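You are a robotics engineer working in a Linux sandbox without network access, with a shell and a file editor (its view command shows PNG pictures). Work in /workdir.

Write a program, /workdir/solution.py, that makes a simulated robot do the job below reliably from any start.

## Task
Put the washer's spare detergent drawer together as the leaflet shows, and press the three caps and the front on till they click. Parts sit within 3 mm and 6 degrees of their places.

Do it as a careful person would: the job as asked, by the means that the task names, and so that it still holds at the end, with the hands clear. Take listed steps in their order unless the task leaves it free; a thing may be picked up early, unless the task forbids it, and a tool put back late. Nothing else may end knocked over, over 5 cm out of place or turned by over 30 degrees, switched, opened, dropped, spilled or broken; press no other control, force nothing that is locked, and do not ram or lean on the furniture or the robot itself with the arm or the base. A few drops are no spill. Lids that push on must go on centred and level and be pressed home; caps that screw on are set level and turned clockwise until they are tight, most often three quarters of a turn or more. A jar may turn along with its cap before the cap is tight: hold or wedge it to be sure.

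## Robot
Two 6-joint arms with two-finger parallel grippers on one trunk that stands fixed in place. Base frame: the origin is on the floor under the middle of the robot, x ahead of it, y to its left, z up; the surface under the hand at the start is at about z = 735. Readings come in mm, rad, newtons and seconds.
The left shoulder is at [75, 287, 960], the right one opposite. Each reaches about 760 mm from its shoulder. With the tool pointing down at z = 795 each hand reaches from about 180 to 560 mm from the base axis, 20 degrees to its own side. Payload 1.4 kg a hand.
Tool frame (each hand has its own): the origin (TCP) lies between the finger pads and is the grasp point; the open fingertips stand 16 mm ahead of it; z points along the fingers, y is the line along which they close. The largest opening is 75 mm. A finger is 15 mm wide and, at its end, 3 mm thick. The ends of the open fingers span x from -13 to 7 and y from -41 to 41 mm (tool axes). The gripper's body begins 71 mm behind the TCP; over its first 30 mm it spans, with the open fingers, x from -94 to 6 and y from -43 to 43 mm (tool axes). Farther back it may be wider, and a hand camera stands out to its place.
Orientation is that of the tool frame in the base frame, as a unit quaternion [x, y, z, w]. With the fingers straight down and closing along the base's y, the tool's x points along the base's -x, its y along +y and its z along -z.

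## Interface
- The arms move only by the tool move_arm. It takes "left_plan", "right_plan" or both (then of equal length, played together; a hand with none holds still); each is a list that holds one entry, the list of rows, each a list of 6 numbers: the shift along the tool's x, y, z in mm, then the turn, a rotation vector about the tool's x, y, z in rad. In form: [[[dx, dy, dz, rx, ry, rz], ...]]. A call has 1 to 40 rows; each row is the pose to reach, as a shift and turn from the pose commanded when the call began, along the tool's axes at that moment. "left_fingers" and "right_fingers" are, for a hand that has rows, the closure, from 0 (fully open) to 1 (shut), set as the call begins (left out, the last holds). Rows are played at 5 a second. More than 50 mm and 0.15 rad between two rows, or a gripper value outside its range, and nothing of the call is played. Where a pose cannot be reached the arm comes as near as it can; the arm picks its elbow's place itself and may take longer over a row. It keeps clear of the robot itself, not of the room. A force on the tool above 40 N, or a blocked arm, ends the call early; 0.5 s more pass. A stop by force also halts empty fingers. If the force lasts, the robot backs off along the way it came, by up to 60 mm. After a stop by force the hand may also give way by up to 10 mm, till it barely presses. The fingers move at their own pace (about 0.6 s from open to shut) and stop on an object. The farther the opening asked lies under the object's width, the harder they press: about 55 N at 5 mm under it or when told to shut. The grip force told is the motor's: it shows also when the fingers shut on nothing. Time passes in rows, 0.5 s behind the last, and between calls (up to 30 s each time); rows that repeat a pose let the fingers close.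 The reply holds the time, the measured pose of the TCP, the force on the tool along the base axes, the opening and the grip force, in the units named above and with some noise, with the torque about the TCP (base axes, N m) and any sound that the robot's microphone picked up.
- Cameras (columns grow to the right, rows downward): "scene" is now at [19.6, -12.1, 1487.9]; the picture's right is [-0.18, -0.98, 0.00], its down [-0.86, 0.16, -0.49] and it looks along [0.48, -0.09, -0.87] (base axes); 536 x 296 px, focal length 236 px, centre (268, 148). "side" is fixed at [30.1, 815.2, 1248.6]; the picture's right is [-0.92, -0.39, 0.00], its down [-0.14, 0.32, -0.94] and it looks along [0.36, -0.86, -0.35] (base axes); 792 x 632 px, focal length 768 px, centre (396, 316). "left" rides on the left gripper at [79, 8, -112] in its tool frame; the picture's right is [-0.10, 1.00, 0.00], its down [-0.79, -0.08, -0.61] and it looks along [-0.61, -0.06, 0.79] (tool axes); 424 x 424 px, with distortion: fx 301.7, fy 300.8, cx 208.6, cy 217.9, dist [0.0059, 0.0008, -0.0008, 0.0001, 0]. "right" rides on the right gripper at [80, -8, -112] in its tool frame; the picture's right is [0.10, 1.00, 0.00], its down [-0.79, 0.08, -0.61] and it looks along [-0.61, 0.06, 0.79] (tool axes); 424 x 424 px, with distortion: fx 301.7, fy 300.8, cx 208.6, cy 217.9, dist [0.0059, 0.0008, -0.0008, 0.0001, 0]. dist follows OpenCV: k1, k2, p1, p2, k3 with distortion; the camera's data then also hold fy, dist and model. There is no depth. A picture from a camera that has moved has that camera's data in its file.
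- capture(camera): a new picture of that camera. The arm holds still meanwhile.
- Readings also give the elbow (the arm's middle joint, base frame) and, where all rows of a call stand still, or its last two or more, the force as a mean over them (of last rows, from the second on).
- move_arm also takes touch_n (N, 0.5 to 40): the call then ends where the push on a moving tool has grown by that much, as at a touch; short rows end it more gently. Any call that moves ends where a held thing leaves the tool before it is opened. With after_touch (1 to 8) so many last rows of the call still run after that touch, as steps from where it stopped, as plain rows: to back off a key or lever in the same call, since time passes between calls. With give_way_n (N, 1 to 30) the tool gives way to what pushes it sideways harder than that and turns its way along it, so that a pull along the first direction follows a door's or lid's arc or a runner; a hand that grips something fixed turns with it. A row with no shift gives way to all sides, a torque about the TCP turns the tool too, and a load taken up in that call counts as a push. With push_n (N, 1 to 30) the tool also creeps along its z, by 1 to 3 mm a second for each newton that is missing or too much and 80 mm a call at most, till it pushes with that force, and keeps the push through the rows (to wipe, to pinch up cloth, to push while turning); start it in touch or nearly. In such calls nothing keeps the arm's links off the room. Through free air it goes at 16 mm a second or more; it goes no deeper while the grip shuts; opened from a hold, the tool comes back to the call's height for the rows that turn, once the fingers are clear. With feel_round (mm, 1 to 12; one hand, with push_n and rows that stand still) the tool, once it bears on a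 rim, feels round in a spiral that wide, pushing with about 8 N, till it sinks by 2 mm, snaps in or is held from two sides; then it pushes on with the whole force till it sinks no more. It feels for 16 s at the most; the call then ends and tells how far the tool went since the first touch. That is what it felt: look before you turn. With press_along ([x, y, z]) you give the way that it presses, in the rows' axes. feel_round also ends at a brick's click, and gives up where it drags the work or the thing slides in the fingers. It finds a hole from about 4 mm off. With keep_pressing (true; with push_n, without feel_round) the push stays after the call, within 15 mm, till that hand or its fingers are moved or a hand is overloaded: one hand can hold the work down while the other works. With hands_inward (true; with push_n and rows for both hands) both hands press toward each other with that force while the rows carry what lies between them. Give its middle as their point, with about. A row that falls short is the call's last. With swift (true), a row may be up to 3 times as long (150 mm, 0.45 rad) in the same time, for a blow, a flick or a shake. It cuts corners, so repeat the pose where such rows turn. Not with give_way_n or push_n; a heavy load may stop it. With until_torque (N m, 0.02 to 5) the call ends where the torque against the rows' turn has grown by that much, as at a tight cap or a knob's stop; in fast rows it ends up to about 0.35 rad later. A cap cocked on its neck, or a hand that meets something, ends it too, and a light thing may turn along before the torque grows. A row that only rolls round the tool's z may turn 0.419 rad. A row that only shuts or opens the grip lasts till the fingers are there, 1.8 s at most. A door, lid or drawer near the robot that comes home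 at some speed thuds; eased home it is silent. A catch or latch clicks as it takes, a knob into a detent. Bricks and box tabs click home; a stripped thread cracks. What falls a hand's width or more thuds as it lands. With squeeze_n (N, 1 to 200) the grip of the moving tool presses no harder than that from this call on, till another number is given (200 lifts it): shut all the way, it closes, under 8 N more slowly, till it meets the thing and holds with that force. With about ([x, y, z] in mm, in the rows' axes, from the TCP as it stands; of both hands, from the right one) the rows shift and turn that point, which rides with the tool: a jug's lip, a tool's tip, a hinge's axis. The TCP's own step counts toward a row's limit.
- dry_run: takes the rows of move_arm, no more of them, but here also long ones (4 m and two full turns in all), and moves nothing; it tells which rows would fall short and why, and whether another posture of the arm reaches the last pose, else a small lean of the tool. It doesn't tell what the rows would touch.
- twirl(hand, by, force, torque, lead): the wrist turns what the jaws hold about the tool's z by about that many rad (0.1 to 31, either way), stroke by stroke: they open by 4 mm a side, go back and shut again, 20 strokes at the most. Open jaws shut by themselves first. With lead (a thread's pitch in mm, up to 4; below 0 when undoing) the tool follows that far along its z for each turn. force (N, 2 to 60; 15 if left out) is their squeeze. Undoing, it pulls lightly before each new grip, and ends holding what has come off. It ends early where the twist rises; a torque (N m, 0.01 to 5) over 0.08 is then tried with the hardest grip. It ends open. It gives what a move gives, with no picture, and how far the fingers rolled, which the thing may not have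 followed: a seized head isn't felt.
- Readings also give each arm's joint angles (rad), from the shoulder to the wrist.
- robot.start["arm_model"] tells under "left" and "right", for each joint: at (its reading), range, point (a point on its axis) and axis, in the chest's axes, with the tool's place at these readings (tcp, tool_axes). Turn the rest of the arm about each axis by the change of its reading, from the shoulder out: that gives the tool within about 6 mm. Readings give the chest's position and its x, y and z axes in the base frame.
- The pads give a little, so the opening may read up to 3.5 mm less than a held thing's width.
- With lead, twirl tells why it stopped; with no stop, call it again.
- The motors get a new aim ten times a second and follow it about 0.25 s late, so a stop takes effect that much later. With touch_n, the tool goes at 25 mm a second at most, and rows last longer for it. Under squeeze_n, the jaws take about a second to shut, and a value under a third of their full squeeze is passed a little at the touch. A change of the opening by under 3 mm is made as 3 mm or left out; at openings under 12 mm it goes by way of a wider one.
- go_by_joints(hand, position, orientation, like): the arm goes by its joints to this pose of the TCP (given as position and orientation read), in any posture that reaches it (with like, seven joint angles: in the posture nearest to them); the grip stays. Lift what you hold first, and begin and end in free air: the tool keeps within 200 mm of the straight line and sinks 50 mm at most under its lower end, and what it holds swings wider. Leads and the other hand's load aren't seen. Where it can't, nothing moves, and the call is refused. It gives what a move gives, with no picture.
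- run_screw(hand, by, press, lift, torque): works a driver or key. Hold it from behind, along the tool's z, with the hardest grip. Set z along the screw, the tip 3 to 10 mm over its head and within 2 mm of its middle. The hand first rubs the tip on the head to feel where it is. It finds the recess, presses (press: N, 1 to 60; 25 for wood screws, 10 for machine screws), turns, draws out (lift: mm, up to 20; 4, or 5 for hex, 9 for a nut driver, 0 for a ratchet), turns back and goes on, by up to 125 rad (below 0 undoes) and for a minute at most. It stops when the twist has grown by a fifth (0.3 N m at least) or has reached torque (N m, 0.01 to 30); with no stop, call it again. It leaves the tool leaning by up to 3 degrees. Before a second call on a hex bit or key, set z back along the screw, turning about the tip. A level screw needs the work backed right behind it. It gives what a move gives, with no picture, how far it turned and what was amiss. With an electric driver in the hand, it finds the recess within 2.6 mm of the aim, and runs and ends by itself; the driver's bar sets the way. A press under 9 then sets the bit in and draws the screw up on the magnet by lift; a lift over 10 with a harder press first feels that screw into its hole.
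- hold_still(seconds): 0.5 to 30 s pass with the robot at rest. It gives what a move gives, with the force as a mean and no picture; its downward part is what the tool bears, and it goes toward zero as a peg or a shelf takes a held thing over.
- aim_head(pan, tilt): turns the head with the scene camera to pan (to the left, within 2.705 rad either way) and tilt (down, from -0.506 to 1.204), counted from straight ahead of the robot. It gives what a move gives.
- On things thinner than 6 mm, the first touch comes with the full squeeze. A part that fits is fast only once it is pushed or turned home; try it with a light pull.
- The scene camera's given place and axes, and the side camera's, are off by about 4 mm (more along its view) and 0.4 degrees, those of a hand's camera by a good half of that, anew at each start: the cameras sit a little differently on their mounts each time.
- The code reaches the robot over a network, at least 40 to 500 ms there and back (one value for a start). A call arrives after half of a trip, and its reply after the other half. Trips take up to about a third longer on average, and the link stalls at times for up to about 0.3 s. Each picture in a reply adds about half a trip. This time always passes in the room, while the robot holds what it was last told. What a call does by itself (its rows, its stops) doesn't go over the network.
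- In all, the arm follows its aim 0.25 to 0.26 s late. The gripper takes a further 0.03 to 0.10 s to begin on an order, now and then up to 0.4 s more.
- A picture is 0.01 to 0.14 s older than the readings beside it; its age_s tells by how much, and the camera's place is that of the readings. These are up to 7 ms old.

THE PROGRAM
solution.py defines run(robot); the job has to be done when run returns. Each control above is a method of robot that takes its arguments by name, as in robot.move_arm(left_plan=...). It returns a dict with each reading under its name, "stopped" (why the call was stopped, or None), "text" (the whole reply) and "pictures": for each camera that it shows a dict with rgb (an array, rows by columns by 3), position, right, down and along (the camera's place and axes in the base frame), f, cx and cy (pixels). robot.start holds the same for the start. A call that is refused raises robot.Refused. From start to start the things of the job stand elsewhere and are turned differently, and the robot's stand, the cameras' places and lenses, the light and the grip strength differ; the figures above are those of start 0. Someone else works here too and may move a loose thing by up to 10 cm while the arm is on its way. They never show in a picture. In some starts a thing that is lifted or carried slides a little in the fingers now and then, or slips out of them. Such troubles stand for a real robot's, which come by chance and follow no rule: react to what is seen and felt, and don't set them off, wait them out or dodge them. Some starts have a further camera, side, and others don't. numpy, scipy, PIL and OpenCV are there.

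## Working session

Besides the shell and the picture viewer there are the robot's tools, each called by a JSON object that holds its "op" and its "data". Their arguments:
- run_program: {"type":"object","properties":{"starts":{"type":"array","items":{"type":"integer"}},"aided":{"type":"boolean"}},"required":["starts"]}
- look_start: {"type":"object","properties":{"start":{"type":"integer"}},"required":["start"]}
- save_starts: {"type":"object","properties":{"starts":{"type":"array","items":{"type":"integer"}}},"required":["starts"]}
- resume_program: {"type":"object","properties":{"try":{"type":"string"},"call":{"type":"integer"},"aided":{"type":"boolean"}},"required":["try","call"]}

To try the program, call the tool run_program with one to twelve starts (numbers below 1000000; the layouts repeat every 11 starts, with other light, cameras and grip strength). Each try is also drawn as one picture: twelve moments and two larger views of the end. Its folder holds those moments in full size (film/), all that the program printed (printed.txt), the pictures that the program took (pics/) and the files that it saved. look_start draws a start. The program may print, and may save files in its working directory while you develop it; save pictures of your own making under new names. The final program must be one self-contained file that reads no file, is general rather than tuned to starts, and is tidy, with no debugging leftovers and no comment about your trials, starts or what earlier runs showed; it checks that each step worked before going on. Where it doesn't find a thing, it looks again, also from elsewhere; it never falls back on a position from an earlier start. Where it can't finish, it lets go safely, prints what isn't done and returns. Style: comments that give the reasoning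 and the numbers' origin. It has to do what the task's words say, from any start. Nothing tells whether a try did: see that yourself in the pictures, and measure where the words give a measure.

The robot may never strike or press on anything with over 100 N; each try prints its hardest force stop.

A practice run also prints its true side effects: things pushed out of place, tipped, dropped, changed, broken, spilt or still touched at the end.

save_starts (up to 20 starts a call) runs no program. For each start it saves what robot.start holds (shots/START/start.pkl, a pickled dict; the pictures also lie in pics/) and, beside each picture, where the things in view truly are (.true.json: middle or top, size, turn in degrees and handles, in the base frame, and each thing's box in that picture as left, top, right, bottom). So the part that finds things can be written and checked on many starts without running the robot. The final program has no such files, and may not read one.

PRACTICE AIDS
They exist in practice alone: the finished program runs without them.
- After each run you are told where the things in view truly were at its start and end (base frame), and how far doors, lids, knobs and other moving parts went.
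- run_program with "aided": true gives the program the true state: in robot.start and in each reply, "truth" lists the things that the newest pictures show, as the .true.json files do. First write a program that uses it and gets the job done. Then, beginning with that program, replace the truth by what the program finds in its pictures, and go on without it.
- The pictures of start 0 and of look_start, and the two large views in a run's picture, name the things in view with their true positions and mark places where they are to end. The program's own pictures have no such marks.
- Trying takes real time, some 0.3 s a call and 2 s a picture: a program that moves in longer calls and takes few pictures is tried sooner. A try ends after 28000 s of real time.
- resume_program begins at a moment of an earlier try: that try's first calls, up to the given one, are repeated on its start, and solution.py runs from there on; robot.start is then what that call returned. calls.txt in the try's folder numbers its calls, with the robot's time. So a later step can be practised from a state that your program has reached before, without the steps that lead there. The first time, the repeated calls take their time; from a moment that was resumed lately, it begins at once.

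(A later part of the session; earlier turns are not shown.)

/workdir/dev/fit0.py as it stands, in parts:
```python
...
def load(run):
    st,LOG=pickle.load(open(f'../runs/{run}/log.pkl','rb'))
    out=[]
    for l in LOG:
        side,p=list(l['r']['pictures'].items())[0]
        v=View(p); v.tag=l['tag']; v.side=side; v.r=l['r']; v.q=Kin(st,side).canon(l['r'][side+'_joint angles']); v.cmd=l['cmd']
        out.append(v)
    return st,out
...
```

```bash
cd /workdir; cat dev/fit0.py; cat dev/m_shell.py; cat tl.py; cat dev/mont.py; cat dev/x2.py
```

```text
from kin1 import *
from scipy.optimize import least_squares
class View:
    def __init__(s,pic):
        s.rgb=pic['rgb']; s.T=cam_pose(pic); s.f=np.array([pic['f'],pic.get('fy',pic['f'])]); s.c=np.array([pic['cx'],pic['cy']])-0.5
        s.k=np.array(pic.get('dist',np.zeros(5)))
        s.img=cv2.GaussianBlur(s.rgb.astype(np.float32),(0,0),0.5)
        s.h,s.w=s.rgb.shape[:2]
        s.free=np.ones((s.h,s.w),bool)
        if 'dist' in pic:
            g=cv2.GaussianBlur(s.rgb,(0,0),1).astype(int)
            dark=((g.max(2)<105)&(g.max(2)-g.min(2)<22)).astype(np.uint8)
            dark[:165]=0; dark[315:]=1
            dark=cv2.morphologyEx(dark,cv2.MORPH_OPEN,np.ones((3,3)))
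            n,lab=cv2.connectedComponents(dark)
            s.free=cv2.dilate((lab==lab[-1,200]).astype(np.uint8),np.ones((9,9)))==0
    def proj(s,P):
        x=P[...,:2]/np.maximum(P[...,2:],1); r=(x*x).sum(-1,keepdims=True); r=np.minimum(r,4)
        k=s.k; xy=x[...,:1]*x[...,1:]
        x=x*(1+k[0]*r+k[1]*r*r)+np.concatenate([2*k[2]*xy+k[3]*(r+2*x[...,:1]**2),k[2]*(r+2*x[...,1:]**2)+2*k[3]*xy],-1)
        return x*s.f+s.c
    def ray(s,uv):
        uv=np.array(uv,float); x=(uv-s.c)/s.f
        for i in range(3):
            P=np.concatenate([x,np.ones(x.shape[:-1]+(1,))],-1); x=x+(uv-s.proj(P*100))/s.f
        return np.concatenate([x,np.ones(x.shape[:-1]+(1,))],-1)
def app(T,P): return P@T[:3,:3].T+T[:3,3]
def inside(B,P): return ((P[:,None]>B[None,:,0])&(P[:,None]<B[None,:,1])).all(2).any(1)
def boxes(L): return np.array([np.sort(np.array(b,float).reshape(3,2),1).T for b in L])
def samples(B,step=3,decal=()):
    out=[]
    for bi,b in enumerate(B):
        for a in range(3):
            u,v=[i for i in range(3) if i!=a]
            Lx=b[1,a]-b[0,a]; n=int(Lx/step)
            if n==0: continue
            for iu in(0,1):
                for iv in(0,1):
                    F=np.zeros((n,3)); F[:,a]=(np.arange(n)+0.5)/n; F[:,u]=iu; F[:,v]=iv
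                    P=b[0]+F*(b[1]-b[0]); cnt=0
                    e=0.02 if bi in decal else 0.25
                    for su in(-1,1):
                        for sv in(-1,1):
                            d=np.zeros(3); d[u]=su*e; d[v]=sv*e
                            cnt=cnt+inside(B,P+d)
                    for f,c in zip(F,cnt):
                        if c==1 or (c==3 and bi not in decal): out.append((bi,a,*f,c))
    return np.array(out)
def points(B,S):
    bi=S[:,0].astype(int); return B[bi,0]+S[:,2:5]*(B[bi,1]-B[bi,0]),np.eye(3)[S[:,1].astype(int)]
def hidden(B,P,eye,shr=0.2):
    d=eye-P; d=np.where(np.abs(d)<1e-9,1e-9,d)
    t0=(B[None,:,0]+shr-P[:,None])/d[:,None]; t1=(B[None,:,1]-shr-P[:,None])/d[:,None]
    ok=((B[:,1]-B[:,0]).min(1)>2*shr)
    lo=np.minimum(t0,t1).max(2); hi=np.maximum(t0,t1).min(2)
    return ((lo<hi)&(hi>0)&(lo<1)&ok).any(1)
def match(v,C,P,t,B,R):
    """C: object in camera"""
    Pc=app(C,P); uv=v.proj(Pc); tn=v.proj(Pc+t@C[:3,:3].T)-uv
    ln=np.linalg.norm(tn,axis=1); n=np.c_[-tn[:,1],tn[:,0]]/ln[:,None]
    ok=(uv>3).all(1)&(uv[:,0]<v.w-4)&(uv[:,1]<v.h-4)&(Pc[:,2]>30)&(ln*Pc[:,2]/v.f[0]>0.3)
    ok[ok]=v.free[uv[ok,1].astype(int),uv[ok,0].astype(int)]
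    ok[ok]=~hidden(B,P[ok],inv(C)[:3,3])
    idx=np.nonzero(ok)[0]; uv=uv[ok]; n=n[ok]
    if len(idx)==0: return idx,uv,n,uv[:,0],uv[:,0]
    s=np.arange(-R-1.5,R+1.6,0.5)
    prof=0
    for o in(-1,0,1):
        X=(uv[:,None]+s[None,:,None]*n[:,None]+o*np.c_[n[:,1],-n[:,0]][:,None]).astype(np.float32)
        prof=prof+cv2.remap(v.img,X[...,0],X[...,1],cv2.INTER_CUBIC,borderMode=cv2.BORDER_REPLICATE)/3
    g=np.linalg.norm(prof[:,2:]-prof[:,:-2],axis=2); s=s[1:-1]
    pk=(g[:,1:-1]>g[:,:-2])&(g[:,1:-1]>=g[:,2:])&(g[:,1:-1]>4)
    off=s[1:-1]+0.25*(g[:,:-2]-g[:,2:])/np.minimum(g[:,:-2]-2*g[:,1:-1]+g[:,2:],-1e-6)
    sc=np.where(pk,np.minimum(g[:,1:-1],20)*np.exp(-0.5*(s[1:-1]/(0.6*R))**2),0)
    b=sc.argmax(1); r=np.arange(len(b))
    w=np.where(sc[r,b]>0,np.minimum(g[r,b+1],20)/20,0); o=np.where(w>0,off[r,b],0)
    return idx,uv+o[:,None]*n,n,w,o
def delta(x): return pose(rotv(x[3:]/100),x[:3])
def refine(v,C,P,t,B,Rs=(8,6,4,3,2,2,2)):
    for R in Rs:
        idx,uv,n,w,o=match(v,C,P,t,B,R)
        if len(idx)<10: return C,0
        for it in range(3):
            f=lambda x:((v.proj(app(C@delta(x),P[idx]))-uv)*n).sum(1)
            r=f(np.zeros(6)); Jm=np.array([(f(np.eye(6)[i]*0.1)-r)/0.1 for i in range(6)]).T
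            W=w/(1+(r/(0.3*R))**2)
            C=C@delta(-np.linalg.solve(Jm.T@(Jm*W[:,None])+0.05*np.eye(6),Jm.T@(W*r)))
    idx,uv,n,w,o=match(v,C,P,t,B,2)
    return C,(w*np.exp(-0.5*(o/0.7)**2)).sum()/max(len(idx),1)
def coarse(v,C,P,t,B,R=40,k=3):
    idx,uv,n,w,o=match(v,C,P,t,B,2); uv=v.proj(app(C,P[idx]))
    im=cv2.GaussianBlur(v.img,(0,0),0.8); gx=cv2.Sobel(im,-1,1,0)/8; gy=cv2.Sobel(im,-1,0,1)/8
    S=np.zeros((2*R+1,2*R+1)); b=np.round(np.arctan2(n[:,1],n[:,0])/np.pi*12).astype(int)%12
    for a in np.unique(b):
        c,s_=np.cos(a*np.pi/12),np.sin(a*np.pi/12)
        G=np.clip(np.linalg.norm(gx*c+gy*s_,axis=2)-1.5*np.linalg.norm(gy*c-gx*s_,axis=2),0,10)*v.free
        G=np.pad(cv2.GaussianBlur(G,(0,0),1.2),R)
        for x,y in np.round(uv[b==a]).astype(int): S+=G[y:y+2*R+1,x:x+2*R+1]
    out=[]; m=uv.mean(0)
    for i in range(k):
        y,x=np.unravel_index(S.argmax(),S.shape); S[max(0,y-4):y+5,max(0,x-4):x+5]=0
        a=v.ray(m); b_=v.ray(m+[x-R,y-R]); a/=np.linalg.norm(a); b_/=np.linalg.norm(b_)
        out.append(pose(rotv(np.cross(a,b_)))@C)
    return out
def find(v,C,P,t,B,R=40):
    best=(None,-1); rng=np.random.default_rng(0)
    for C0 in coarse(v,C,P,t,B,R):
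        r=refine(v,C0,P,t,B)
        if r[1]>best[1]: best=r
    for i in range(10):
        r=refine(v,best[0]@delta(rng.normal(size=6)*2),P,t,B,(5,4,3,2,2,2))
        if r[1]>best[1]: best=r
    return best
def draw(v,C,P,t,B,sc=2,im=None):
    if im is None: im=cv2.resize(v.rgb[...,::-1],None,fx=sc,fy=sc,interpolation=cv2.INTER_CUBIC)
    idx,uv,n,w,o=match(v,C,P,t,B,2)
    for p,ww,oo in zip(v.proj(app(C,P[idx])),w,o):
        cv2.circle(im,tuple(np.round(((p+0.5)*sc-0.5)*16).astype(int)),14,(0,0,255) if ww>0 and abs(oo)<0.8 else (255,0,255) if ww>0 else (255,255,0),-1,cv2.LINE_AA,4)
    return im
def load(run):
    st,LOG=pickle.load(open(f'../runs/{run}/log.pkl','rb'))
    out=[]
    for l in LOG:
        side,p=list(l['r']['pictures'].items())[0]
        v=View(p); v.tag=l['tag']; v.side=side; v.r=l['r']; v.q=Kin(st,side).canon(l['r'][side+'_joint angles']); v.cmd=l['cmd']
        out.append(v)
    return st,out
def bundle(vs,Cs,model,p,free,S,Rs=(4,3,2,2,2)):
    p=dict(p)
    for R in Rs:
        B=model(p); P,t=points(B,S)
        M=[match(v,C,P,t,B,R) for v,C in zip(vs,Cs)]
        for it in range(3):
            P,t=points(model(p),S)
            Pk=[points(model({**p,k:p[k]+0.1}),S)[0] for k in free]
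            nf=len(free); H=np.eye(nf+6*len(vs))*0.02; g=np.zeros(len(H))
            for i,(v,C,(idx,uv,n,w,o)) in enumerate(zip(vs,Cs,M)):
                f=lambda x,Q:((v.proj(app(C@delta(x),Q[idx]))-uv)*n).sum(1)
                r=f(np.zeros(6),P)
                Jm=np.array([(f(np.zeros(6),Q)-r)/0.1 for Q in Pk]+[(f(np.eye(6)[j]*0.1,P)-r)/0.1 for j in range(6)]).T
                W=w/(1+(r/(0.3*R))**2); ix=np.r_[:nf,nf+6*i:nf+6*i+6]
                H[np.ix_(ix,ix)]+=Jm.T@(Jm*W[:,None]); g[ix]+=Jm.T@(W*r)
            x=-np.linalg.solve(H,g)
            for k,d in zip(free,x): p[k]+=d
            Cs=[C@delta(x[nf+6*i:nf+6*i+6]) for i,C in enumerate(Cs)]
    return p,Cs
def rect(vs,Cs,O,a,b,ra,rb,k=7):
    A,Bb=np.meshgrid(np.arange(*ra,1/k),np.arange(*rb,1/k))
    P=np.array(O)+A[...,None]*np.array(a)+Bb[...,None]*np.array(b)
    out=[]
    for v,C in zip(vs,Cs):
        uv=v.proj(app(C,P)).astype(np.float32)
        im=cv2.remap(v.rgb.astype(np.float32),uv[...,0],uv[...,1],cv2.INTER_CUBIC)
        ok=cv2.remap(v.free.astype(np.float32),uv[...,0],uv[...,1],cv2.INTER_LINEAR)>0.9
        im[~ok]=np.nan; out.append(im)
    return np.array(out)
from fit0 import *
from mont import mont
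p0=dict(L=120,W=62.5,H=36,wy=60,wy2=-60,xb=-117.5,xf=115,m0=-0.5,m1=2,a0=-45.5,a1=-43,b0=29,b1=31.5,c0=103.5,c1=106,fl=3,r1=-44.25,r2=30.25,rg=2,rw=4,rd=3,rh=33,lx=28,ly=21,l1=-81.5,l2=-7,l3=67.5,lyc=31,W2=62.5)
def shell(p):
    g=type('P',(),p)
    L=[(-g.L,g.L,-g.W2,g.W,0,g.fl),(-g.L,g.L,g.wy,g.W,0,g.H),(-g.L,g.L,-g.W2,g.wy2,0,g.H),(-g.L,g.xb,-g.W2,g.W,0,g.H),(g.xf,g.L,-g.W2,g.W,0,g.H),
       (g.xb,g.c1,g.m0,g.m1,g.fl,g.H)]
    L+=[(a,b,g.m1,g.wy,g.fl,g.H) for a,b in((g.a0,g.a1),(g.b0,g.b1),(g.c0,g.c1))]
    L+=[(x-g.lx,x+g.lx,g.lyc-g.ly,g.lyc+g.ly,g.fl,g.fl+0.2) for x in(g.l1,g.l2,g.l3)]
    for x in(g.r1,g.r2):
        for s in(-1,1):
            L+=[(x+s*g.rg,x+s*g.rw,g.m0,g.m0-g.rd,g.fl,g.rh),(x+s*g.rg,x+s*g.rw,g.wy2,g.wy2+g.rd,g.fl,g.rh)]
    return boxes(L)
if __name__=='__main__':
    st,V=load('005_start4'); _,V2=load('004_start4')
    vs=[v for v in V+V2 if v.tag in('shell','sw','w','shut')]
    B=shell(p0)[:12]; S=samples(B,3,(9,10,11)); S=S[S[:,5]==1]; P,t=points(B,S)
    O=pose(Rz(D(-91)),[456,-11,744])
    Cs=[];sc=[]
    for v in vs:
        C,s=find(v,inv(v.T)@O,P,t,B); Cs.append(C); sc.append(s)
    print(np.round(sc,2))
    pickle.dump(Cs,open('shellC.pkl','wb'))
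    idx=[0,1,2,3,5,7,8,27,28,32,33,34,35,37,38,39]
    mont([draw(vs[i],Cs[i],P,t,B,1.15)[:370] for i in idx],4,'../m.png',1,idx)
import json,glob,pickle,sys
import numpy as np
for s in range(20):
    T={}
    for f in sorted(glob.glob(f'shots/{s}/pics/*.true.json')):
        d=json.load(open(f))
        for t in d['things']:
            T[(t['name'],str(t.get('centre')))]=t
    st=pickle.load(open(f'shots/{s}/start.pkl','rb'))
    print('== start',s,{c:(p['rgb'].shape[:2],p['f']) for c,p in st['pictures'].items()}, st['left_position'],st['right_position'],st['head pan, tilt'])
    if s<12:
      for k in sorted(T):
        t=T[k]
        if any(w in t['name'] for w in ('insert','cap','shell','divider','front','parts')): print('   %-26s'%t['name'],t['centre'],t['yaw'],t['tilt'],t['foot_top_z'])
        elif s in(1,2): print('      ',t)
import cv2,numpy as np,sys,pickle
def mont(ims,cols,out,scale=1.0,labels=None):
    ims=[cv2.resize(i,None,fx=scale,fy=scale,interpolation=cv2.INTER_CUBIC if scale>1 else cv2.INTER_AREA) for i in ims]
    h=max(i.shape[0] for i in ims); w=max(i.shape[1] for i in ims)
    rows=(len(ims)+cols-1)//cols
    M=np.zeros((rows*h,cols*w,3),np.uint8)
    for k,i in enumerate(ims):
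        i=i.copy()
        cv2.putText(i,str(k if labels is None else labels[k]),(4,16),0,0.55,(255,0,255),2)
        M[k//cols*h:k//cols*h+i.shape[0],k%cols*w:k%cols*w+i.shape[1]]=i
    cv2.imwrite(out,M)
if __name__=='__main__':
    st,LOG=pickle.load(open(sys.argv[1],'rb'))
    idx=eval(sys.argv[2]); 
    mont([list(LOG[i]['r']['pictures'].values())[0]['rgb'][...,::-1] for i in idx],int(sys.argv[3]),'m.png',float(sys.argv[4]),list(idx))
LOG=[]; SW=[]
def snap(robot,arm,tag,cam=None):
    c=robot.capture(camera=cam or arm.side)
    r=dict(arm.r); r.update(c)
    LOG.append(dict(tag=tag,side=arm.side,r=r,cmd=arm.cmd.copy()))
    print(len(LOG)-1,tag)
def run(robot):
    L=Arm(robot,'left'); R=Arm(robot,'right')
    tr={t['name']:t for t in robot.start['truth']}
    def view(a,tag,tgt,yaw,tilt,dist,px=(208,130),roll=0,side=0,zmin=835):
        T=a.aim(tgt,Rz(D(yaw))@Ry(D(-tilt))@Rx(D(side))@DOWN@Rz(D(roll)),dist,px)
        if T[2,3]<zmin: print('low',tag,T[2,3]); return
        r=a.joint(T)
        if r is None: print(tag,yaw,tilt,T[:3,3]); return
        snap(robot,a,tag)
    sh=[456,-11,762]
    # leaflet
    for tgt,dist,tilt in[([760,-30,880],400,50),([780,50,920],300,55),([780,-100,920],300,55),([740,40,830],280,45),([740,-90,830],280,45)]:
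        view(L,'leaf',tgt,-25,tilt,dist,(208,100))
    # shell from many sides
    for yaw,tilt,dist,roll in[(-35,20,330,0),(-35,25,280,30),(-35,25,280,-50),(-35,25,280,-90),(-35,25,280,90)]:
        view(L,'shell',sh,yaw,tilt,dist,(208,110),roll)
    for yaw,tilt,dist,roll in[(-35,25,200,0),(-35,25,200,-55),(-35,25,200,40)]:
        view(L,'shell',[430,30,770],yaw,tilt,dist,(208,110),roll)
    # inner side of the front
    view(L,'front',[452,-221,770],-55,50,260,(208,130),20,zmin=815)
    # sweep
    view(L,'sw',sh,-35,25,280,(208,110),-20)
    q0=L.kin.ik(L.cmd)
    seq=list(np.arange(0,3.01,0.25))+list(np.arange(2.75,-3.01,-0.25))+list(np.arange(-2.75,1.1,0.25))
    for i,d in enumerate(seq):
        q=q0+D(d)*np.array([0.4,1,-1,1,1,1])
        L.play([L.kin.fk(q)]*2)
        SW.append((q,L.q,L.r['left_wrist_force'],L.r['clock']))
        if i%3==0: snap(robot,L,'sw')
    for k in range(3):
        L.r=robot.hold_still(seconds=2); SW.append((q,L.q,L.r['left_wrist_force'],L.r['clock']))
    # the right gripper from the left camera
    L.joint(pose(Rz(D(-60))@Ry(D(-55))@DOWN,[330,60,1000]))
    for yaw in(0,45,90,135,-45):
        R.joint(pose(Rz(D(yaw))@DOWN,[400,-130,940]))
        snap(robot,R,'grip','left')
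        LOG[-1]['side']='left'
    R.play([R.cmd]*4,fingers=1.0)
    snap(robot,R,'shut')
    R.joint(pose(Rz(D(90))@DOWN,[400,-130,940])); snap(robot,R,'grip','left')
    for f in (0.75,0.5,0.25,0):
        R.play([R.cmd]*4,fingers=f); print(f,R.r['right_width']); snap(robot,R,'w')
    L.joint(pose(DOWN,[270,450,990]))
    for yaw,tilt,dist,roll in[(35,20,330,0),(35,25,280,30),(35,25,280,-50),(35,25,280,-90),(35,25,280,90)]:
        view(R,'shell',sh,yaw,tilt,dist,(208,110),roll)
    for yaw,tilt,dist,roll in[(25,20,200,0),(25,20,200,-65),(25,20,200,25),(25,20,200,100)]:
        view(R,'shell',[456,-110,770],yaw,tilt,dist,(208,110),roll)
    for yaw,tilt,dist,roll,side in[(10,10,220,100,-35),(10,10,220,-80,35),(10,40,220,10,0)]:
        view(R,'front',[452,-221,770],yaw,tilt,dist,(208,130),roll,side)
    pickle.dump((robot.start,LOG),open('log.pkl','wb'))
    pickle.dump(SW,open('sw.pkl','wb'))
```

View /workdir/start0/pics/000_scene.png

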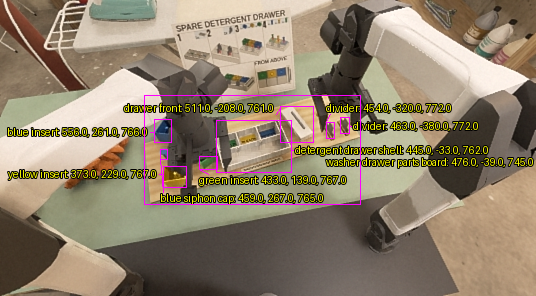

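View /workdir/start0/pics/000_side.png

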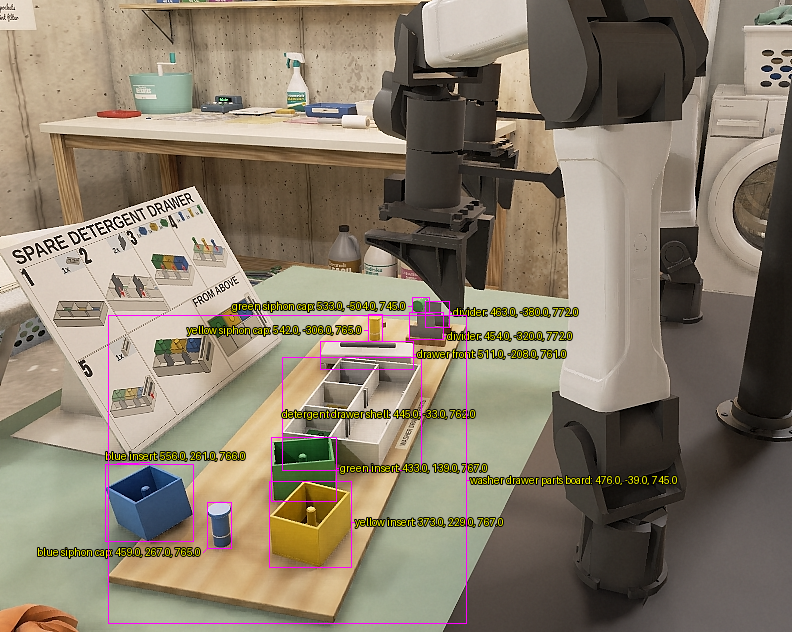

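```bash
cd /workdir; python3 tl.py | head -170; cat runs/005_start4/printed.txt | tail -20; head -30 runs/005_start4/calls.txt
```

```text
== start 0 {'scene': ((296, 536), 235.9), 'right': ((424, 424), 301.7), 'left': ((424, 424), 301.7), 'side': ((632, 792), 768.4)} [257.2, 88.2, 996.8] [313.0, -239.7, 1014.9] [-0.182, 1.056]
   blue insert                [556.0, 261.0, 766.0] 158.0 11 [735.0, 797.0]
   blue siphon cap            [459.0, 267.0, 765.0] -81.0 0 [744.0, 786.0]
   detergent drawer shell     [445.0, -33.0, 762.0] -81.0 0 [744.0, 780.0]
   divider                    [454.0, -320.0, 772.0] -81.0 0 [744.0, 800.0]
   divider                    [463.0, -380.0, 772.0] -81.0 0 [744.0, 800.0]
   drawer front               [511.0, -208.0, 761.0] -79.0 90 [744.0, 778.0]
   green insert               [433.0, 139.0, 767.0] -148.0 0 [744.0, 790.0]
   green siphon cap           [533.0, -504.0, 745.0] -20.0 86 [730.0, 761.0]
   washer drawer parts board  [476.0, -39.0, 745.0] -81.0 0 [735.0, 756.0]
   yellow insert              [373.0, 229.0, 767.0] -90.0 0 [744.0, 790.0]
   yellow siphon cap          [542.0, -306.0, 765.0] -81.0 0 [744.0, 786.0]
== start 1 {'scene': ((296, 536), 245.6), 'right': ((424, 424), 301.7), 'left': ((424, 424), 301.7), 'side': ((632, 792), 760.2)} [302.0, 392.3, 963.9] [204.6, -524.2, 962.8] [-0.309, 0.944]
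   blue insert                [659.0, 74.0, 767.0] 2.0 0 [744.0, 790.0]
   blue siphon cap            [559.0, 168.0, 755.0] 62.0 86 [741.0, 768.0]
   detergent drawer shell     [515.0, -128.0, 762.0] -90.0 0 [744.0, 780.0]
   divider                    [480.0, -413.0, 772.0] -90.0 0 [744.0, 800.0]
   divider                    [480.0, -473.0, 772.0] -90.0 0 [744.0, 800.0]
   drawer front               [513.0, -350.0, 761.0] -82.0 90 [744.0, 778.0]
   green insert               [371.0, -233.0, 758.0] 152.0 0 [735.0, 781.0]
   green siphon cap           [585.0, -564.0, 745.0] -2.0 86 [730.0, 761.0]
       {'name': 'small folded t-shirt', 'centre': [357.0, 680.0, 745.0], 'size': [189.0, 229.0, 21.0], 'yaw': -91.0, 'tilt': 0, 'foot_top_z': [733.0, 757.0]}
       {'name': 'small folded t-shirt', 'centre': [358.0, 677.0, 766.0], 'size': [189.0, 229.0, 21.0], 'yaw': -89.0, 'tilt': 0, 'foot_top_z': [756.0, 777.0]}
       {'name': 'small orange t-shirt', 'centre': [551.0, 418.0, 766.0], 'corners': [[622.0, 314.0, 737.0], [644.0, 467.0, 736.0], [453.0, 494.0, 753.0], [463.0, 397.0, 809.0]], 'top_z': 836.0, 'own_corners': [[519.0, 407.0, 744.0], [545.0, 400.0, 736.0], [609.0, 332.0, 736.0], [524.0, 518.0, 737.0]], 'lies_open': 0.21, 'neck': [595.0, 435.0, 737.0], 'box': [432, 511, 681, 632]}
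   yellow insert              [562.0, 63.0, 767.0] -32.0 0 [744.0, 790.0]
   yellow siphon cap          [570.0, -413.0, 765.0] -90.0 0 [744.0, 786.0]
== start 2 {'scene': ((296, 536), 233.0), 'right': ((424, 424), 301.7), 'left': ((424, 424), 301.7), 'side': ((632, 792), 868.2)} [173.3, 531.0, 1020.5] [312.0, -364.5, 962.5] [0.295, 1.023]
   blue insert                [667.0, 374.0, 765.0] -19.0 11 [735.0, 796.0]
   blue siphon cap            [568.0, 545.0, 765.0] -90.0 0 [744.0, 786.0]
   detergent drawer shell     [442.0, 236.0, 762.0] -12.0 0 [744.0, 780.0]
   divider                    [477.0, -36.0, 772.0] -90.0 0 [744.0, 800.0]
   divider                    [477.0, -96.0, 772.0] -90.0 0 [744.0, 800.0]
   drawer front               [514.0, 39.0, 761.0] -128.0 90 [744.0, 778.0]
   green insert               [485.0, 441.0, 767.0] 19.0 0 [744.0, 790.0]
   green siphon cap           [552.0, -201.0, 745.0] -65.0 86 [730.0, 761.0]
   yellow insert              [433.0, 593.0, 767.0] -122.0 0 [744.0, 790.0]
   yellow siphon cap          [567.0, -35.0, 765.0] -90.0 0 [744.0, 786.0]
== start 3 {'scene': ((296, 536), 201.1), 'right': ((424, 424), 301.7), 'left': ((424, 424), 301.7), 'side': ((632, 792), 706.2)} [320.6, 84.1, 966.2] [232.0, -496.9, 1022.1] [-0.197, 1.025]
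   blue insert                [582.0, 206.0, 767.0] -144.0 0 [744.0, 790.0]
   blue siphon cap            [494.0, 244.0, 765.0] -86.0 0 [744.0, 786.0]
   detergent drawer shell     [453.0, -54.0, 762.0] -86.0 0 [744.0, 780.0]
   divider                    [437.0, -341.0, 772.0] -86.0 0 [744.0, 800.0]
   divider                    [441.0, -400.0, 772.0] -86.0 0 [744.0, 800.0]
   drawer front               [467.0, -263.0, 770.0] -86.0 0 [744.0, 797.0]
   green insert               [591.0, 0.0, 767.0] 137.0 0 [744.0, 790.0]
   green siphon cap           [541.0, -433.0, 755.0] -177.0 85 [741.0, 768.0]
   washer drawer parts board  [484.0, -62.0, 745.0] -86.0 0 [735.0, 756.0]
   yellow insert              [433.0, 187.0, 767.0] 9.0 0 [744.0, 790.0]
   yellow siphon cap          [527.0, -335.0, 765.0] -86.0 0 [744.0, 786.0]
== start 4 {'scene': ((296, 536), 212.3), 'right': ((424, 424), 301.7), 'left': ((424, 424), 301.7), 'side': ((632, 792), 716.9)} [266.9, 454.5, 991.7] [260.7, -471.2, 998.9] [0.009, 1.016]
   blue insert                [600.0, -93.0, 767.0] 73.0 0 [744.0, 790.0]
   blue siphon cap            [523.0, 283.0, 765.0] -91.0 0 [744.0, 786.0]
   detergent drawer shell     [456.0, -11.0, 762.0] -91.0 0 [744.0, 780.0]
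   divider                    [414.0, -355.0, 772.0] -91.0 0 [744.0, 800.0]
   divider                    [415.0, -295.0, 772.0] -91.0 0 [744.0, 800.0]
   drawer front               [452.0, -221.0, 770.0] -91.0 0 [744.0, 797.0]
   green insert               [381.0, 210.0, 767.0] -14.0 0 [744.0, 790.0]
   green siphon cap           [486.0, -369.0, 755.0] 89.0 86 [741.0, 768.0]
   yellow insert              [454.0, 390.0, 763.0] -106.0 8 [735.0, 791.0]
   yellow siphon cap          [505.0, -297.0, 765.0] -91.0 0 [744.0, 786.0]
== start 5 {'scene': ((296, 536), 178.3), 'right': ((424, 424), 301.7), 'left': ((424, 424), 301.7), 'side': ((632, 792), 808.1)} [320.2, 454.1, 965.6] [314.3, -352.9, 963.0] [0.401, 0.995]
   blue insert                [524.0, 441.0, 767.0] 125.0 0 [744.0, 790.0]
   blue siphon cap            [572.0, 533.0, 755.0] -170.0 86 [741.0, 768.0]
   detergent drawer shell     [434.0, 243.0, 762.0] -37.0 0 [744.0, 780.0]
   divider                    [478.0, -25.0, 772.0] -90.0 0 [744.0, 800.0]
   divider                    [478.0, -85.0, 772.0] -90.0 0 [744.0, 800.0]
   drawer front               [509.0, 53.0, 761.0] -94.0 90 [744.0, 778.0]
   green insert               [671.0, 260.0, 765.0] -74.0 13 [735.0, 796.0]
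   green siphon cap           [568.0, -85.0, 765.0] -90.0 0 [744.0, 786.0]
   washer drawer parts board  [543.0, 250.0, 745.0] -90.0 0 [735.0, 756.0]
   yellow insert              [398.0, 622.0, 763.0] -59.0 8 [735.0, 792.0]
   yellow siphon cap          [568.0, -25.0, 765.0] -90.0 0 [744.0, 786.0]
== start 6 {'scene': ((296, 536), 235.1), 'right': ((424, 424), 301.7), 'left': ((424, 424), 301.7), 'side': ((632, 792), 452.0)} [263.7, 458.6, 961.3] [260.2, -468.7, 964.2] [0.258, 1.045]
   blue insert                [260.0, 265.0, 758.0] 69.0 0 [735.0, 781.0]
   blue siphon cap            [512.0, 234.0, 755.0] -71.0 86 [741.0, 768.0]
   detergent drawer shell     [548.0, 6.0, 762.0] 79.0 0 [744.0, 780.0]
   divider                    [445.0, -269.0, 772.0] -88.0 0 [744.0, 800.0]
   divider                    [446.0, -329.0, 772.0] -88.0 0 [744.0, 800.0]
   drawer front               [478.0, -193.0, 770.0] -88.0 0 [744.0, 797.0]
   green insert               [627.0, 241.0, 765.0] -9.0 11 [735.0, 795.0]
   green siphon cap           [536.0, -326.0, 765.0] -88.0 0 [744.0, 786.0]
   yellow insert              [542.0, 359.0, 767.0] -56.0 0 [744.0, 790.0]
   yellow siphon cap          [518.0, -235.0, 755.0] 24.0 86 [741.0, 768.0]
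== start 7 {'scene': ((296, 536), 194.8), 'right': ((424, 424), 301.7), 'left': ((424, 424), 301.7), 'side': ((632, 792), 868.2)} [301.1, 258.6, 964.8] [291.9, -410.1, 962.5] [0.246, 0.983]
   blue insert                [641.0, 469.0, 767.0] 92.0 0 [744.0, 790.0]
   blue siphon cap            [553.0, 379.0, 755.0] 132.0 86 [741.0, 768.0]
   detergent drawer shell     [504.0, 154.0, 762.0] -9.0 0 [744.0, 780.0]
   divider                    [498.0, -124.0, 772.0] -87.0 0 [744.0, 800.0]
   divider                    [501.0, -184.0, 772.0] -87.0 0 [744.0, 800.0]
   drawer front               [530.0, -47.0, 770.0] -87.0 0 [744.0, 797.0]
   green insert               [636.0, 313.0, 767.0] 71.0 0 [744.0, 790.0]
   green siphon cap           [590.0, -288.0, 745.0] -85.0 86 [730.0, 761.0]
   washer drawer parts board  [550.0, 154.0, 745.0] -87.0 0 [735.0, 756.0]
   yellow insert              [461.0, 503.0, 767.0] -175.0 0 [744.0, 790.0]
   yellow siphon cap          [588.0, -120.0, 765.0] -87.0 0 [744.0, 786.0]
== start 8 {'scene': ((296, 536), 206.3), 'right': ((424, 424), 301.7), 'left': ((424, 424), 301.7), 'side': ((632, 792), 455.8)} [300.9, 147.4, 966.1] [270.2, -458.2, 1025.8] [0.028, 1.035]
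   blue insert                [521.0, 442.0, 764.0] -82.0 10 [735.0, 794.0]
   blue siphon cap            [596.0, 293.0, 755.0] 90.0 86 [741.0, 768.0]
   detergent drawer shell     [588.0, 43.0, 762.0] 74.0 0 [744.0, 780.0]
   divider                    [485.0, -289.0, 772.0] -92.0 0 [744.0, 800.0]
   divider                    [487.0, -229.0, 772.0] -92.0 0 [744.0, 800.0]
   drawer front               [524.0, -155.0, 770.0] -92.0 0 [744.0, 797.0]
   green insert               [370.0, 200.0, 758.0] -175.0 0 [735.0, 781.0]
   green siphon cap           [573.0, -359.0, 745.0] -168.0 86 [730.0, 761.0]
   washer drawer parts board  [560.0, 44.0, 745.0] -92.0 0 [735.0, 756.0]
   yellow insert              [324.0, 374.0, 758.0] -162.0 0 [735.0, 781.0]
   yellow siphon cap          [577.0, -231.0, 765.0] -92.0 0 [744.0, 786.0]
== start 9 {'scene': ((296, 536), 198.2), 'right': ((424, 424), 301.7), 'left': ((424, 424), 301.7), 'side': ((632, 792), 449.1)} [300.5, 143.0, 965.3] [276.7, -449.1, 963.4] [0.143, 1.201]
   blue insert                [261.0, 156.0, 758.0] -48.0 0 [735.0, 781.0]
   blue siphon cap            [591.0, 315.0, 754.0] 60.0 86 [739.0, 770.0]
   detergent drawer shell     [578.0, 38.0, 762.0] 5.0 0 [744.0, 780.0]
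   divider                    [478.0, -225.0, 772.0] -90.0 0 [744.0, 800.0]
   divider                    [478.0, -285.0, 772.0] -90.0 0 [744.0, 800.0]
   drawer front               [543.0, -125.0, 761.0] -36.0 90 [744.0, 778.0]
   green insert               [393.0, 144.0, 763.0] 19.0 7 [735.0, 791.0]
   green siphon cap           [578.0, -298.0, 755.0] 24.0 86 [741.0, 769.0]
   washer drawer parts board  [543.0, 50.0, 745.0] -90.0 0 [735.0, 756.0]
   yellow insert              [342.0, 412.0, 758.0] -122.0 0 [735.0, 781.0]
   yellow siphon cap          [568.0, -225.0, 765.0] -90.0 0 [744.0, 786.0]
== start 10 {'scene': ((296, 536), 220.8), 'right': ((424, 424), 301.7), 'left': ((424, 424), 301.7), 'side': ((632, 792), 810.4)} [343.4, 195.8, 965.7] [273.0, -451.0, 962.9] [-0.024, 0.979]
   blue insert                [668.0, 239.0, 767.0] -76.0 0 [744.0, 790.0]
   blue siphon cap            [590.0, 271.0, 755.0] -29.0 86 [741.0, 768.0]
   detergent drawer shell     [588.0, 40.0, 762.0] 3.0 0 [744.0, 780.0]
   divider                    [466.0, -274.0, 772.0] -93.0 0 [744.0, 800.0]
   divider                    [470.0, -214.0, 772.0] -93.0 0 [744.0, 800.0]
   drawer front               [498.0, -141.0, 761.0] -68.0 90 [744.0, 778.0]
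   green insert               [511.0, 259.0, 767.0] 2.0 0 [744.0, 790.0]
   green siphon cap           [545.0, -304.0, 755.0] 88.0 86 [741.0, 768.0]
   washer drawer parts board  [550.0, 57.0, 745.0] -93.0 0 [735.0, 756.0]
   yellow insert              [552.0, 431.0, 767.0] 178.0 0 [744.0, 790.0]
   yellow siphon cap          [559.0, -219.0, 765.0] -93.0 0 [744.0, 786.0]
== start 11 {'scene': ((296, 536), 229.8), 'right': ((424, 424), 301.7), 'left': ((424, 424), 301.7), 'side': ((632, 792), 868.2)} [260.5, 77.1, 999.9] [328.8, -216.5, 991.7] [-0.087, 1.035]
   blue insert                [556.0, 261.0, 766.0] 158.0 11 [735.0, 797.0]
   blue siphon cap            [459.0, 267.0, 765.0] -81.0 0 [744.0, 786.0]
   detergent drawer shell     [445.0, -33.0, 762.0] -81.0 0 [744.0, 780.0]
   divider                    [454.0, -320.0, 772.0] -81.0 0 [744.0, 800.0]
   divider                    [463.0, -380.0, 772.0] -81.0 0 [744.0, 800.0]
   drawer front               [511.0, -208.0, 761.0] -79.0 90 [744.0, 778.0]
   green insert               [433.0, 139.0, 767.0] -148.0 0 [744.0, 790.0]
   green siphon cap           [533.0, -504.0, 745.0] -20.0 86 [730.0, 761.0]
   washer drawer parts board  [476.0, -39.0, 745.0] -81.0 0 [735.0, 756.0]
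   yellow insert              [373.0, 229.0, 767.0] -90.0 0 [744.0, 790.0]
   yellow siphon cap          [542.0, -306.0, 765.0] -81.0 0 [744.0, 786.0]
== start 12 {'scene': ((296, 536), 207.1), 'right': ((424, 424), 301.7), 'left': ((424, 424), 301.7), 'side': ((632, 792), 868.2)} [302.4, 392.7, 963.5] [200.8, -520.0, 964.9] [-0.195, 1.094]
== start 13 {'scene': ((296, 536), 232.3), 'right': ((424, 424), 301.7), 'left': ((424, 424), 301.7), 'side': ((632, 792), 868.2)} [273.7, 284.2, 1028.7] [311.9, -365.2, 962.7] [0.318, 0.993]
== start 14 {'scene': ((296, 536), 199.1), 'right': ((424, 424), 301.7), 'left': ((424, 424), 301.7), 'side': ((632, 792), 595.0)} [285.7, 422.3, 961.3] [232.9, -500.2, 994.4] [-0.138, 0.833]
== start 15 {'scene': ((296, 536), 216.8), 'right': ((424, 424), 301.7), 'left': ((424, 424), 301.7), 'side': ((632, 792), 636.1)} [267.5, 454.8, 994.8] [259.8, -470.0, 1013.0] [0.061, 1.037]
== start 16 {'scene': ((296, 536), 214.2), 'right': ((424, 424), 301.7), 'left': ((424, 424), 301.7), 'side': ((632, 792), 868.2)} [300.4, 356.9, 1021.1] [315.6, -353.9, 963.2] [0.721, 0.862]
== start 17 {'scene': ((296, 536), 239.7), 'right': ((424, 424), 301.7), 'left': ((424, 424), 301.7), 'side': ((632, 792), 415.3)} [311.0, 123.0, 990.1] [261.7, -467.0, 962.2] [0.202, 1.031]
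== start 18 {'scene': ((296, 536), 198.0), 'right': ((424, 424), 301.7), 'left': ((424, 424), 301.7), 'side': ((632, 792), 868.2)} [332.6, 215.0, 995.6] [291.2, -411.2, 961.8] [0.127, 1.0]
== start 19 {'scene': ((296, 536), 202.6), 'right': ((424, 424), 301.7), 'left': ((424, 424), 301.7), 'side': ((632, 792), 868.2)} [313.1, 115.6, 988.6] [267.3, -456.3, 1005.6] [0.003, 1.038]
38 w
0.5 37.0
39 w
0.25 56.0
40 w
0 75.0
41 w
42 shell
43 shell
44 shell
45 shell
46 shell
47 shell
48 shell
49 shell
50 shell
unreachable
front 10 10 [ 430.528 -170.829  846.14 ]
51 front
52 front
1 4.2 s move_arm
2 4.4 s capture
3 6.0 s move_arm
4 6.1 s capture
5 7.7 s move_arm
6 7.8 s capture
7 10.2 s move_arm
8 10.3 s capture
9 12.3 s move_arm
10 12.4 s capture
11 15.7 s move_arm
12 15.7 s capture
13 18.0 s move_arm
14 18.0 s capture
15 24.1 s move_arm
16 24.2 s capture
17 27.8 s move_arm
18 27.9 s capture
19 30.5 s move_arm
20 30.6 s capture
21 34.2 s move_arm
22 34.3 s capture
23 36.3 s move_arm
24 36.4 s capture
25 39.4 s move_arm
26 39.4 s capture
27 40.5 s move_arm
28 40.5 s capture
29 41.6 s move_arm
30 42.5 s move_arm
```

View /workdir/m_scene.png

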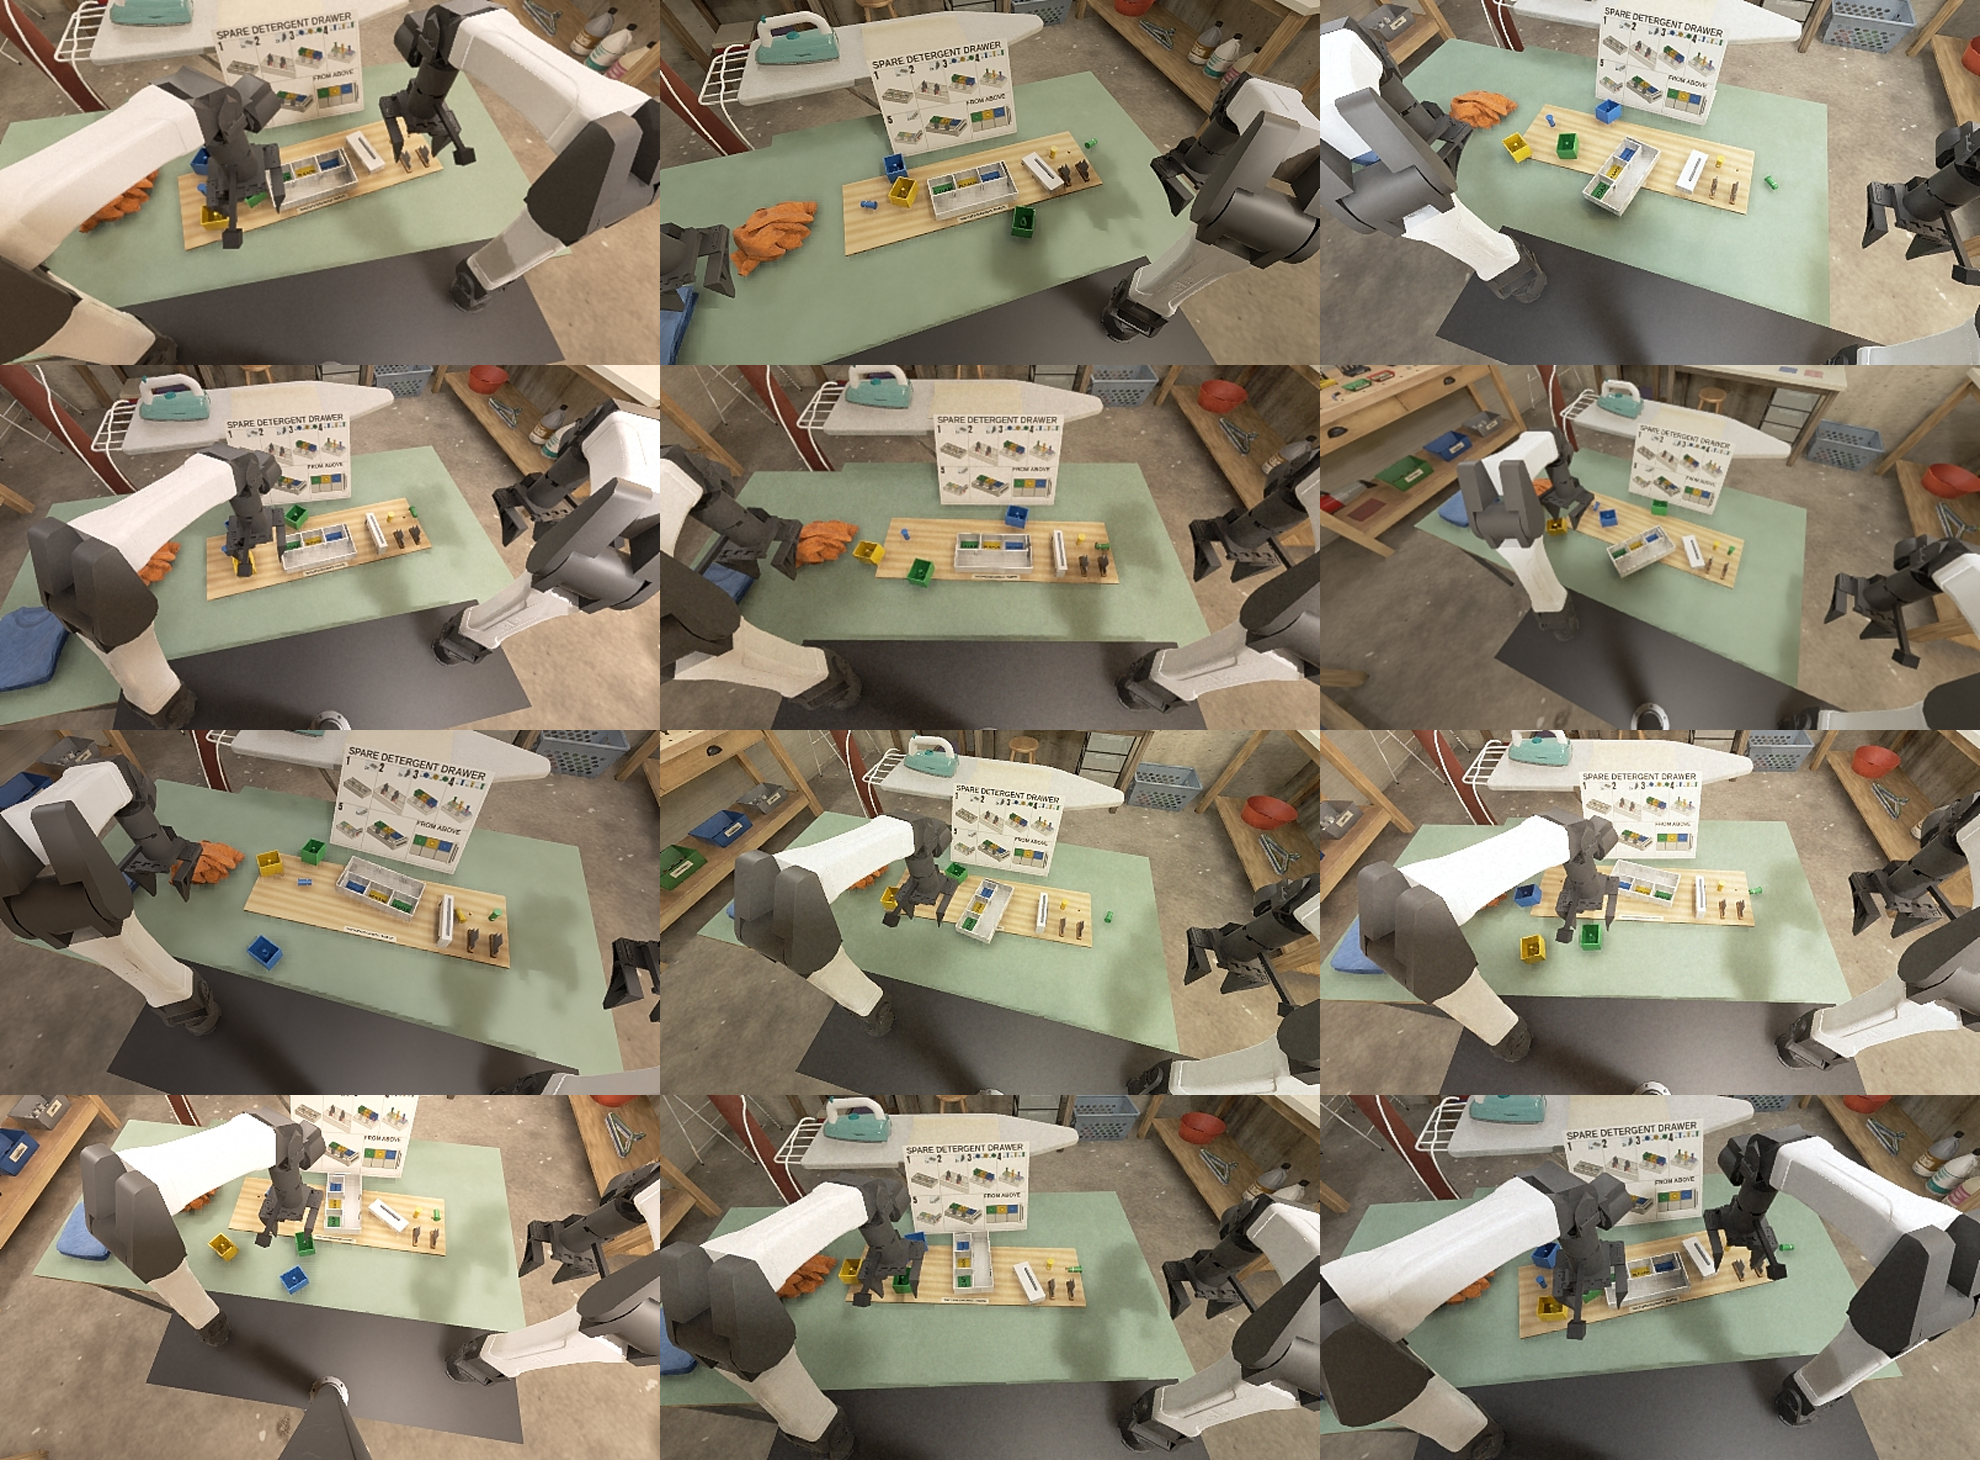

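```bash
cd /workdir; python3 - <<'E'
import pickle
st,LOG=pickle.load(open('runs/005_start4/log.pkl','rb'))
print([(i,l['tag']) for i,l in enumerate(LOG)][28:44])
E
python3 dev/mont.py runs/005_start4/log.pkl "[31,32,33,34,35,37,36,38,39]" 3 1.3
```

```text
[(28, 'sw'), (29, 'sw'), (30, 'sw'), (31, 'grip'), (32, 'grip'), (33, 'grip'), (34, 'grip'), (35, 'grip'), (36, 'shut'), (37, 'grip'), (38, 'w'), (39, 'w'), (40, 'w'), (41, 'w'), (42, 'shell'), (43, 'shell')]
```

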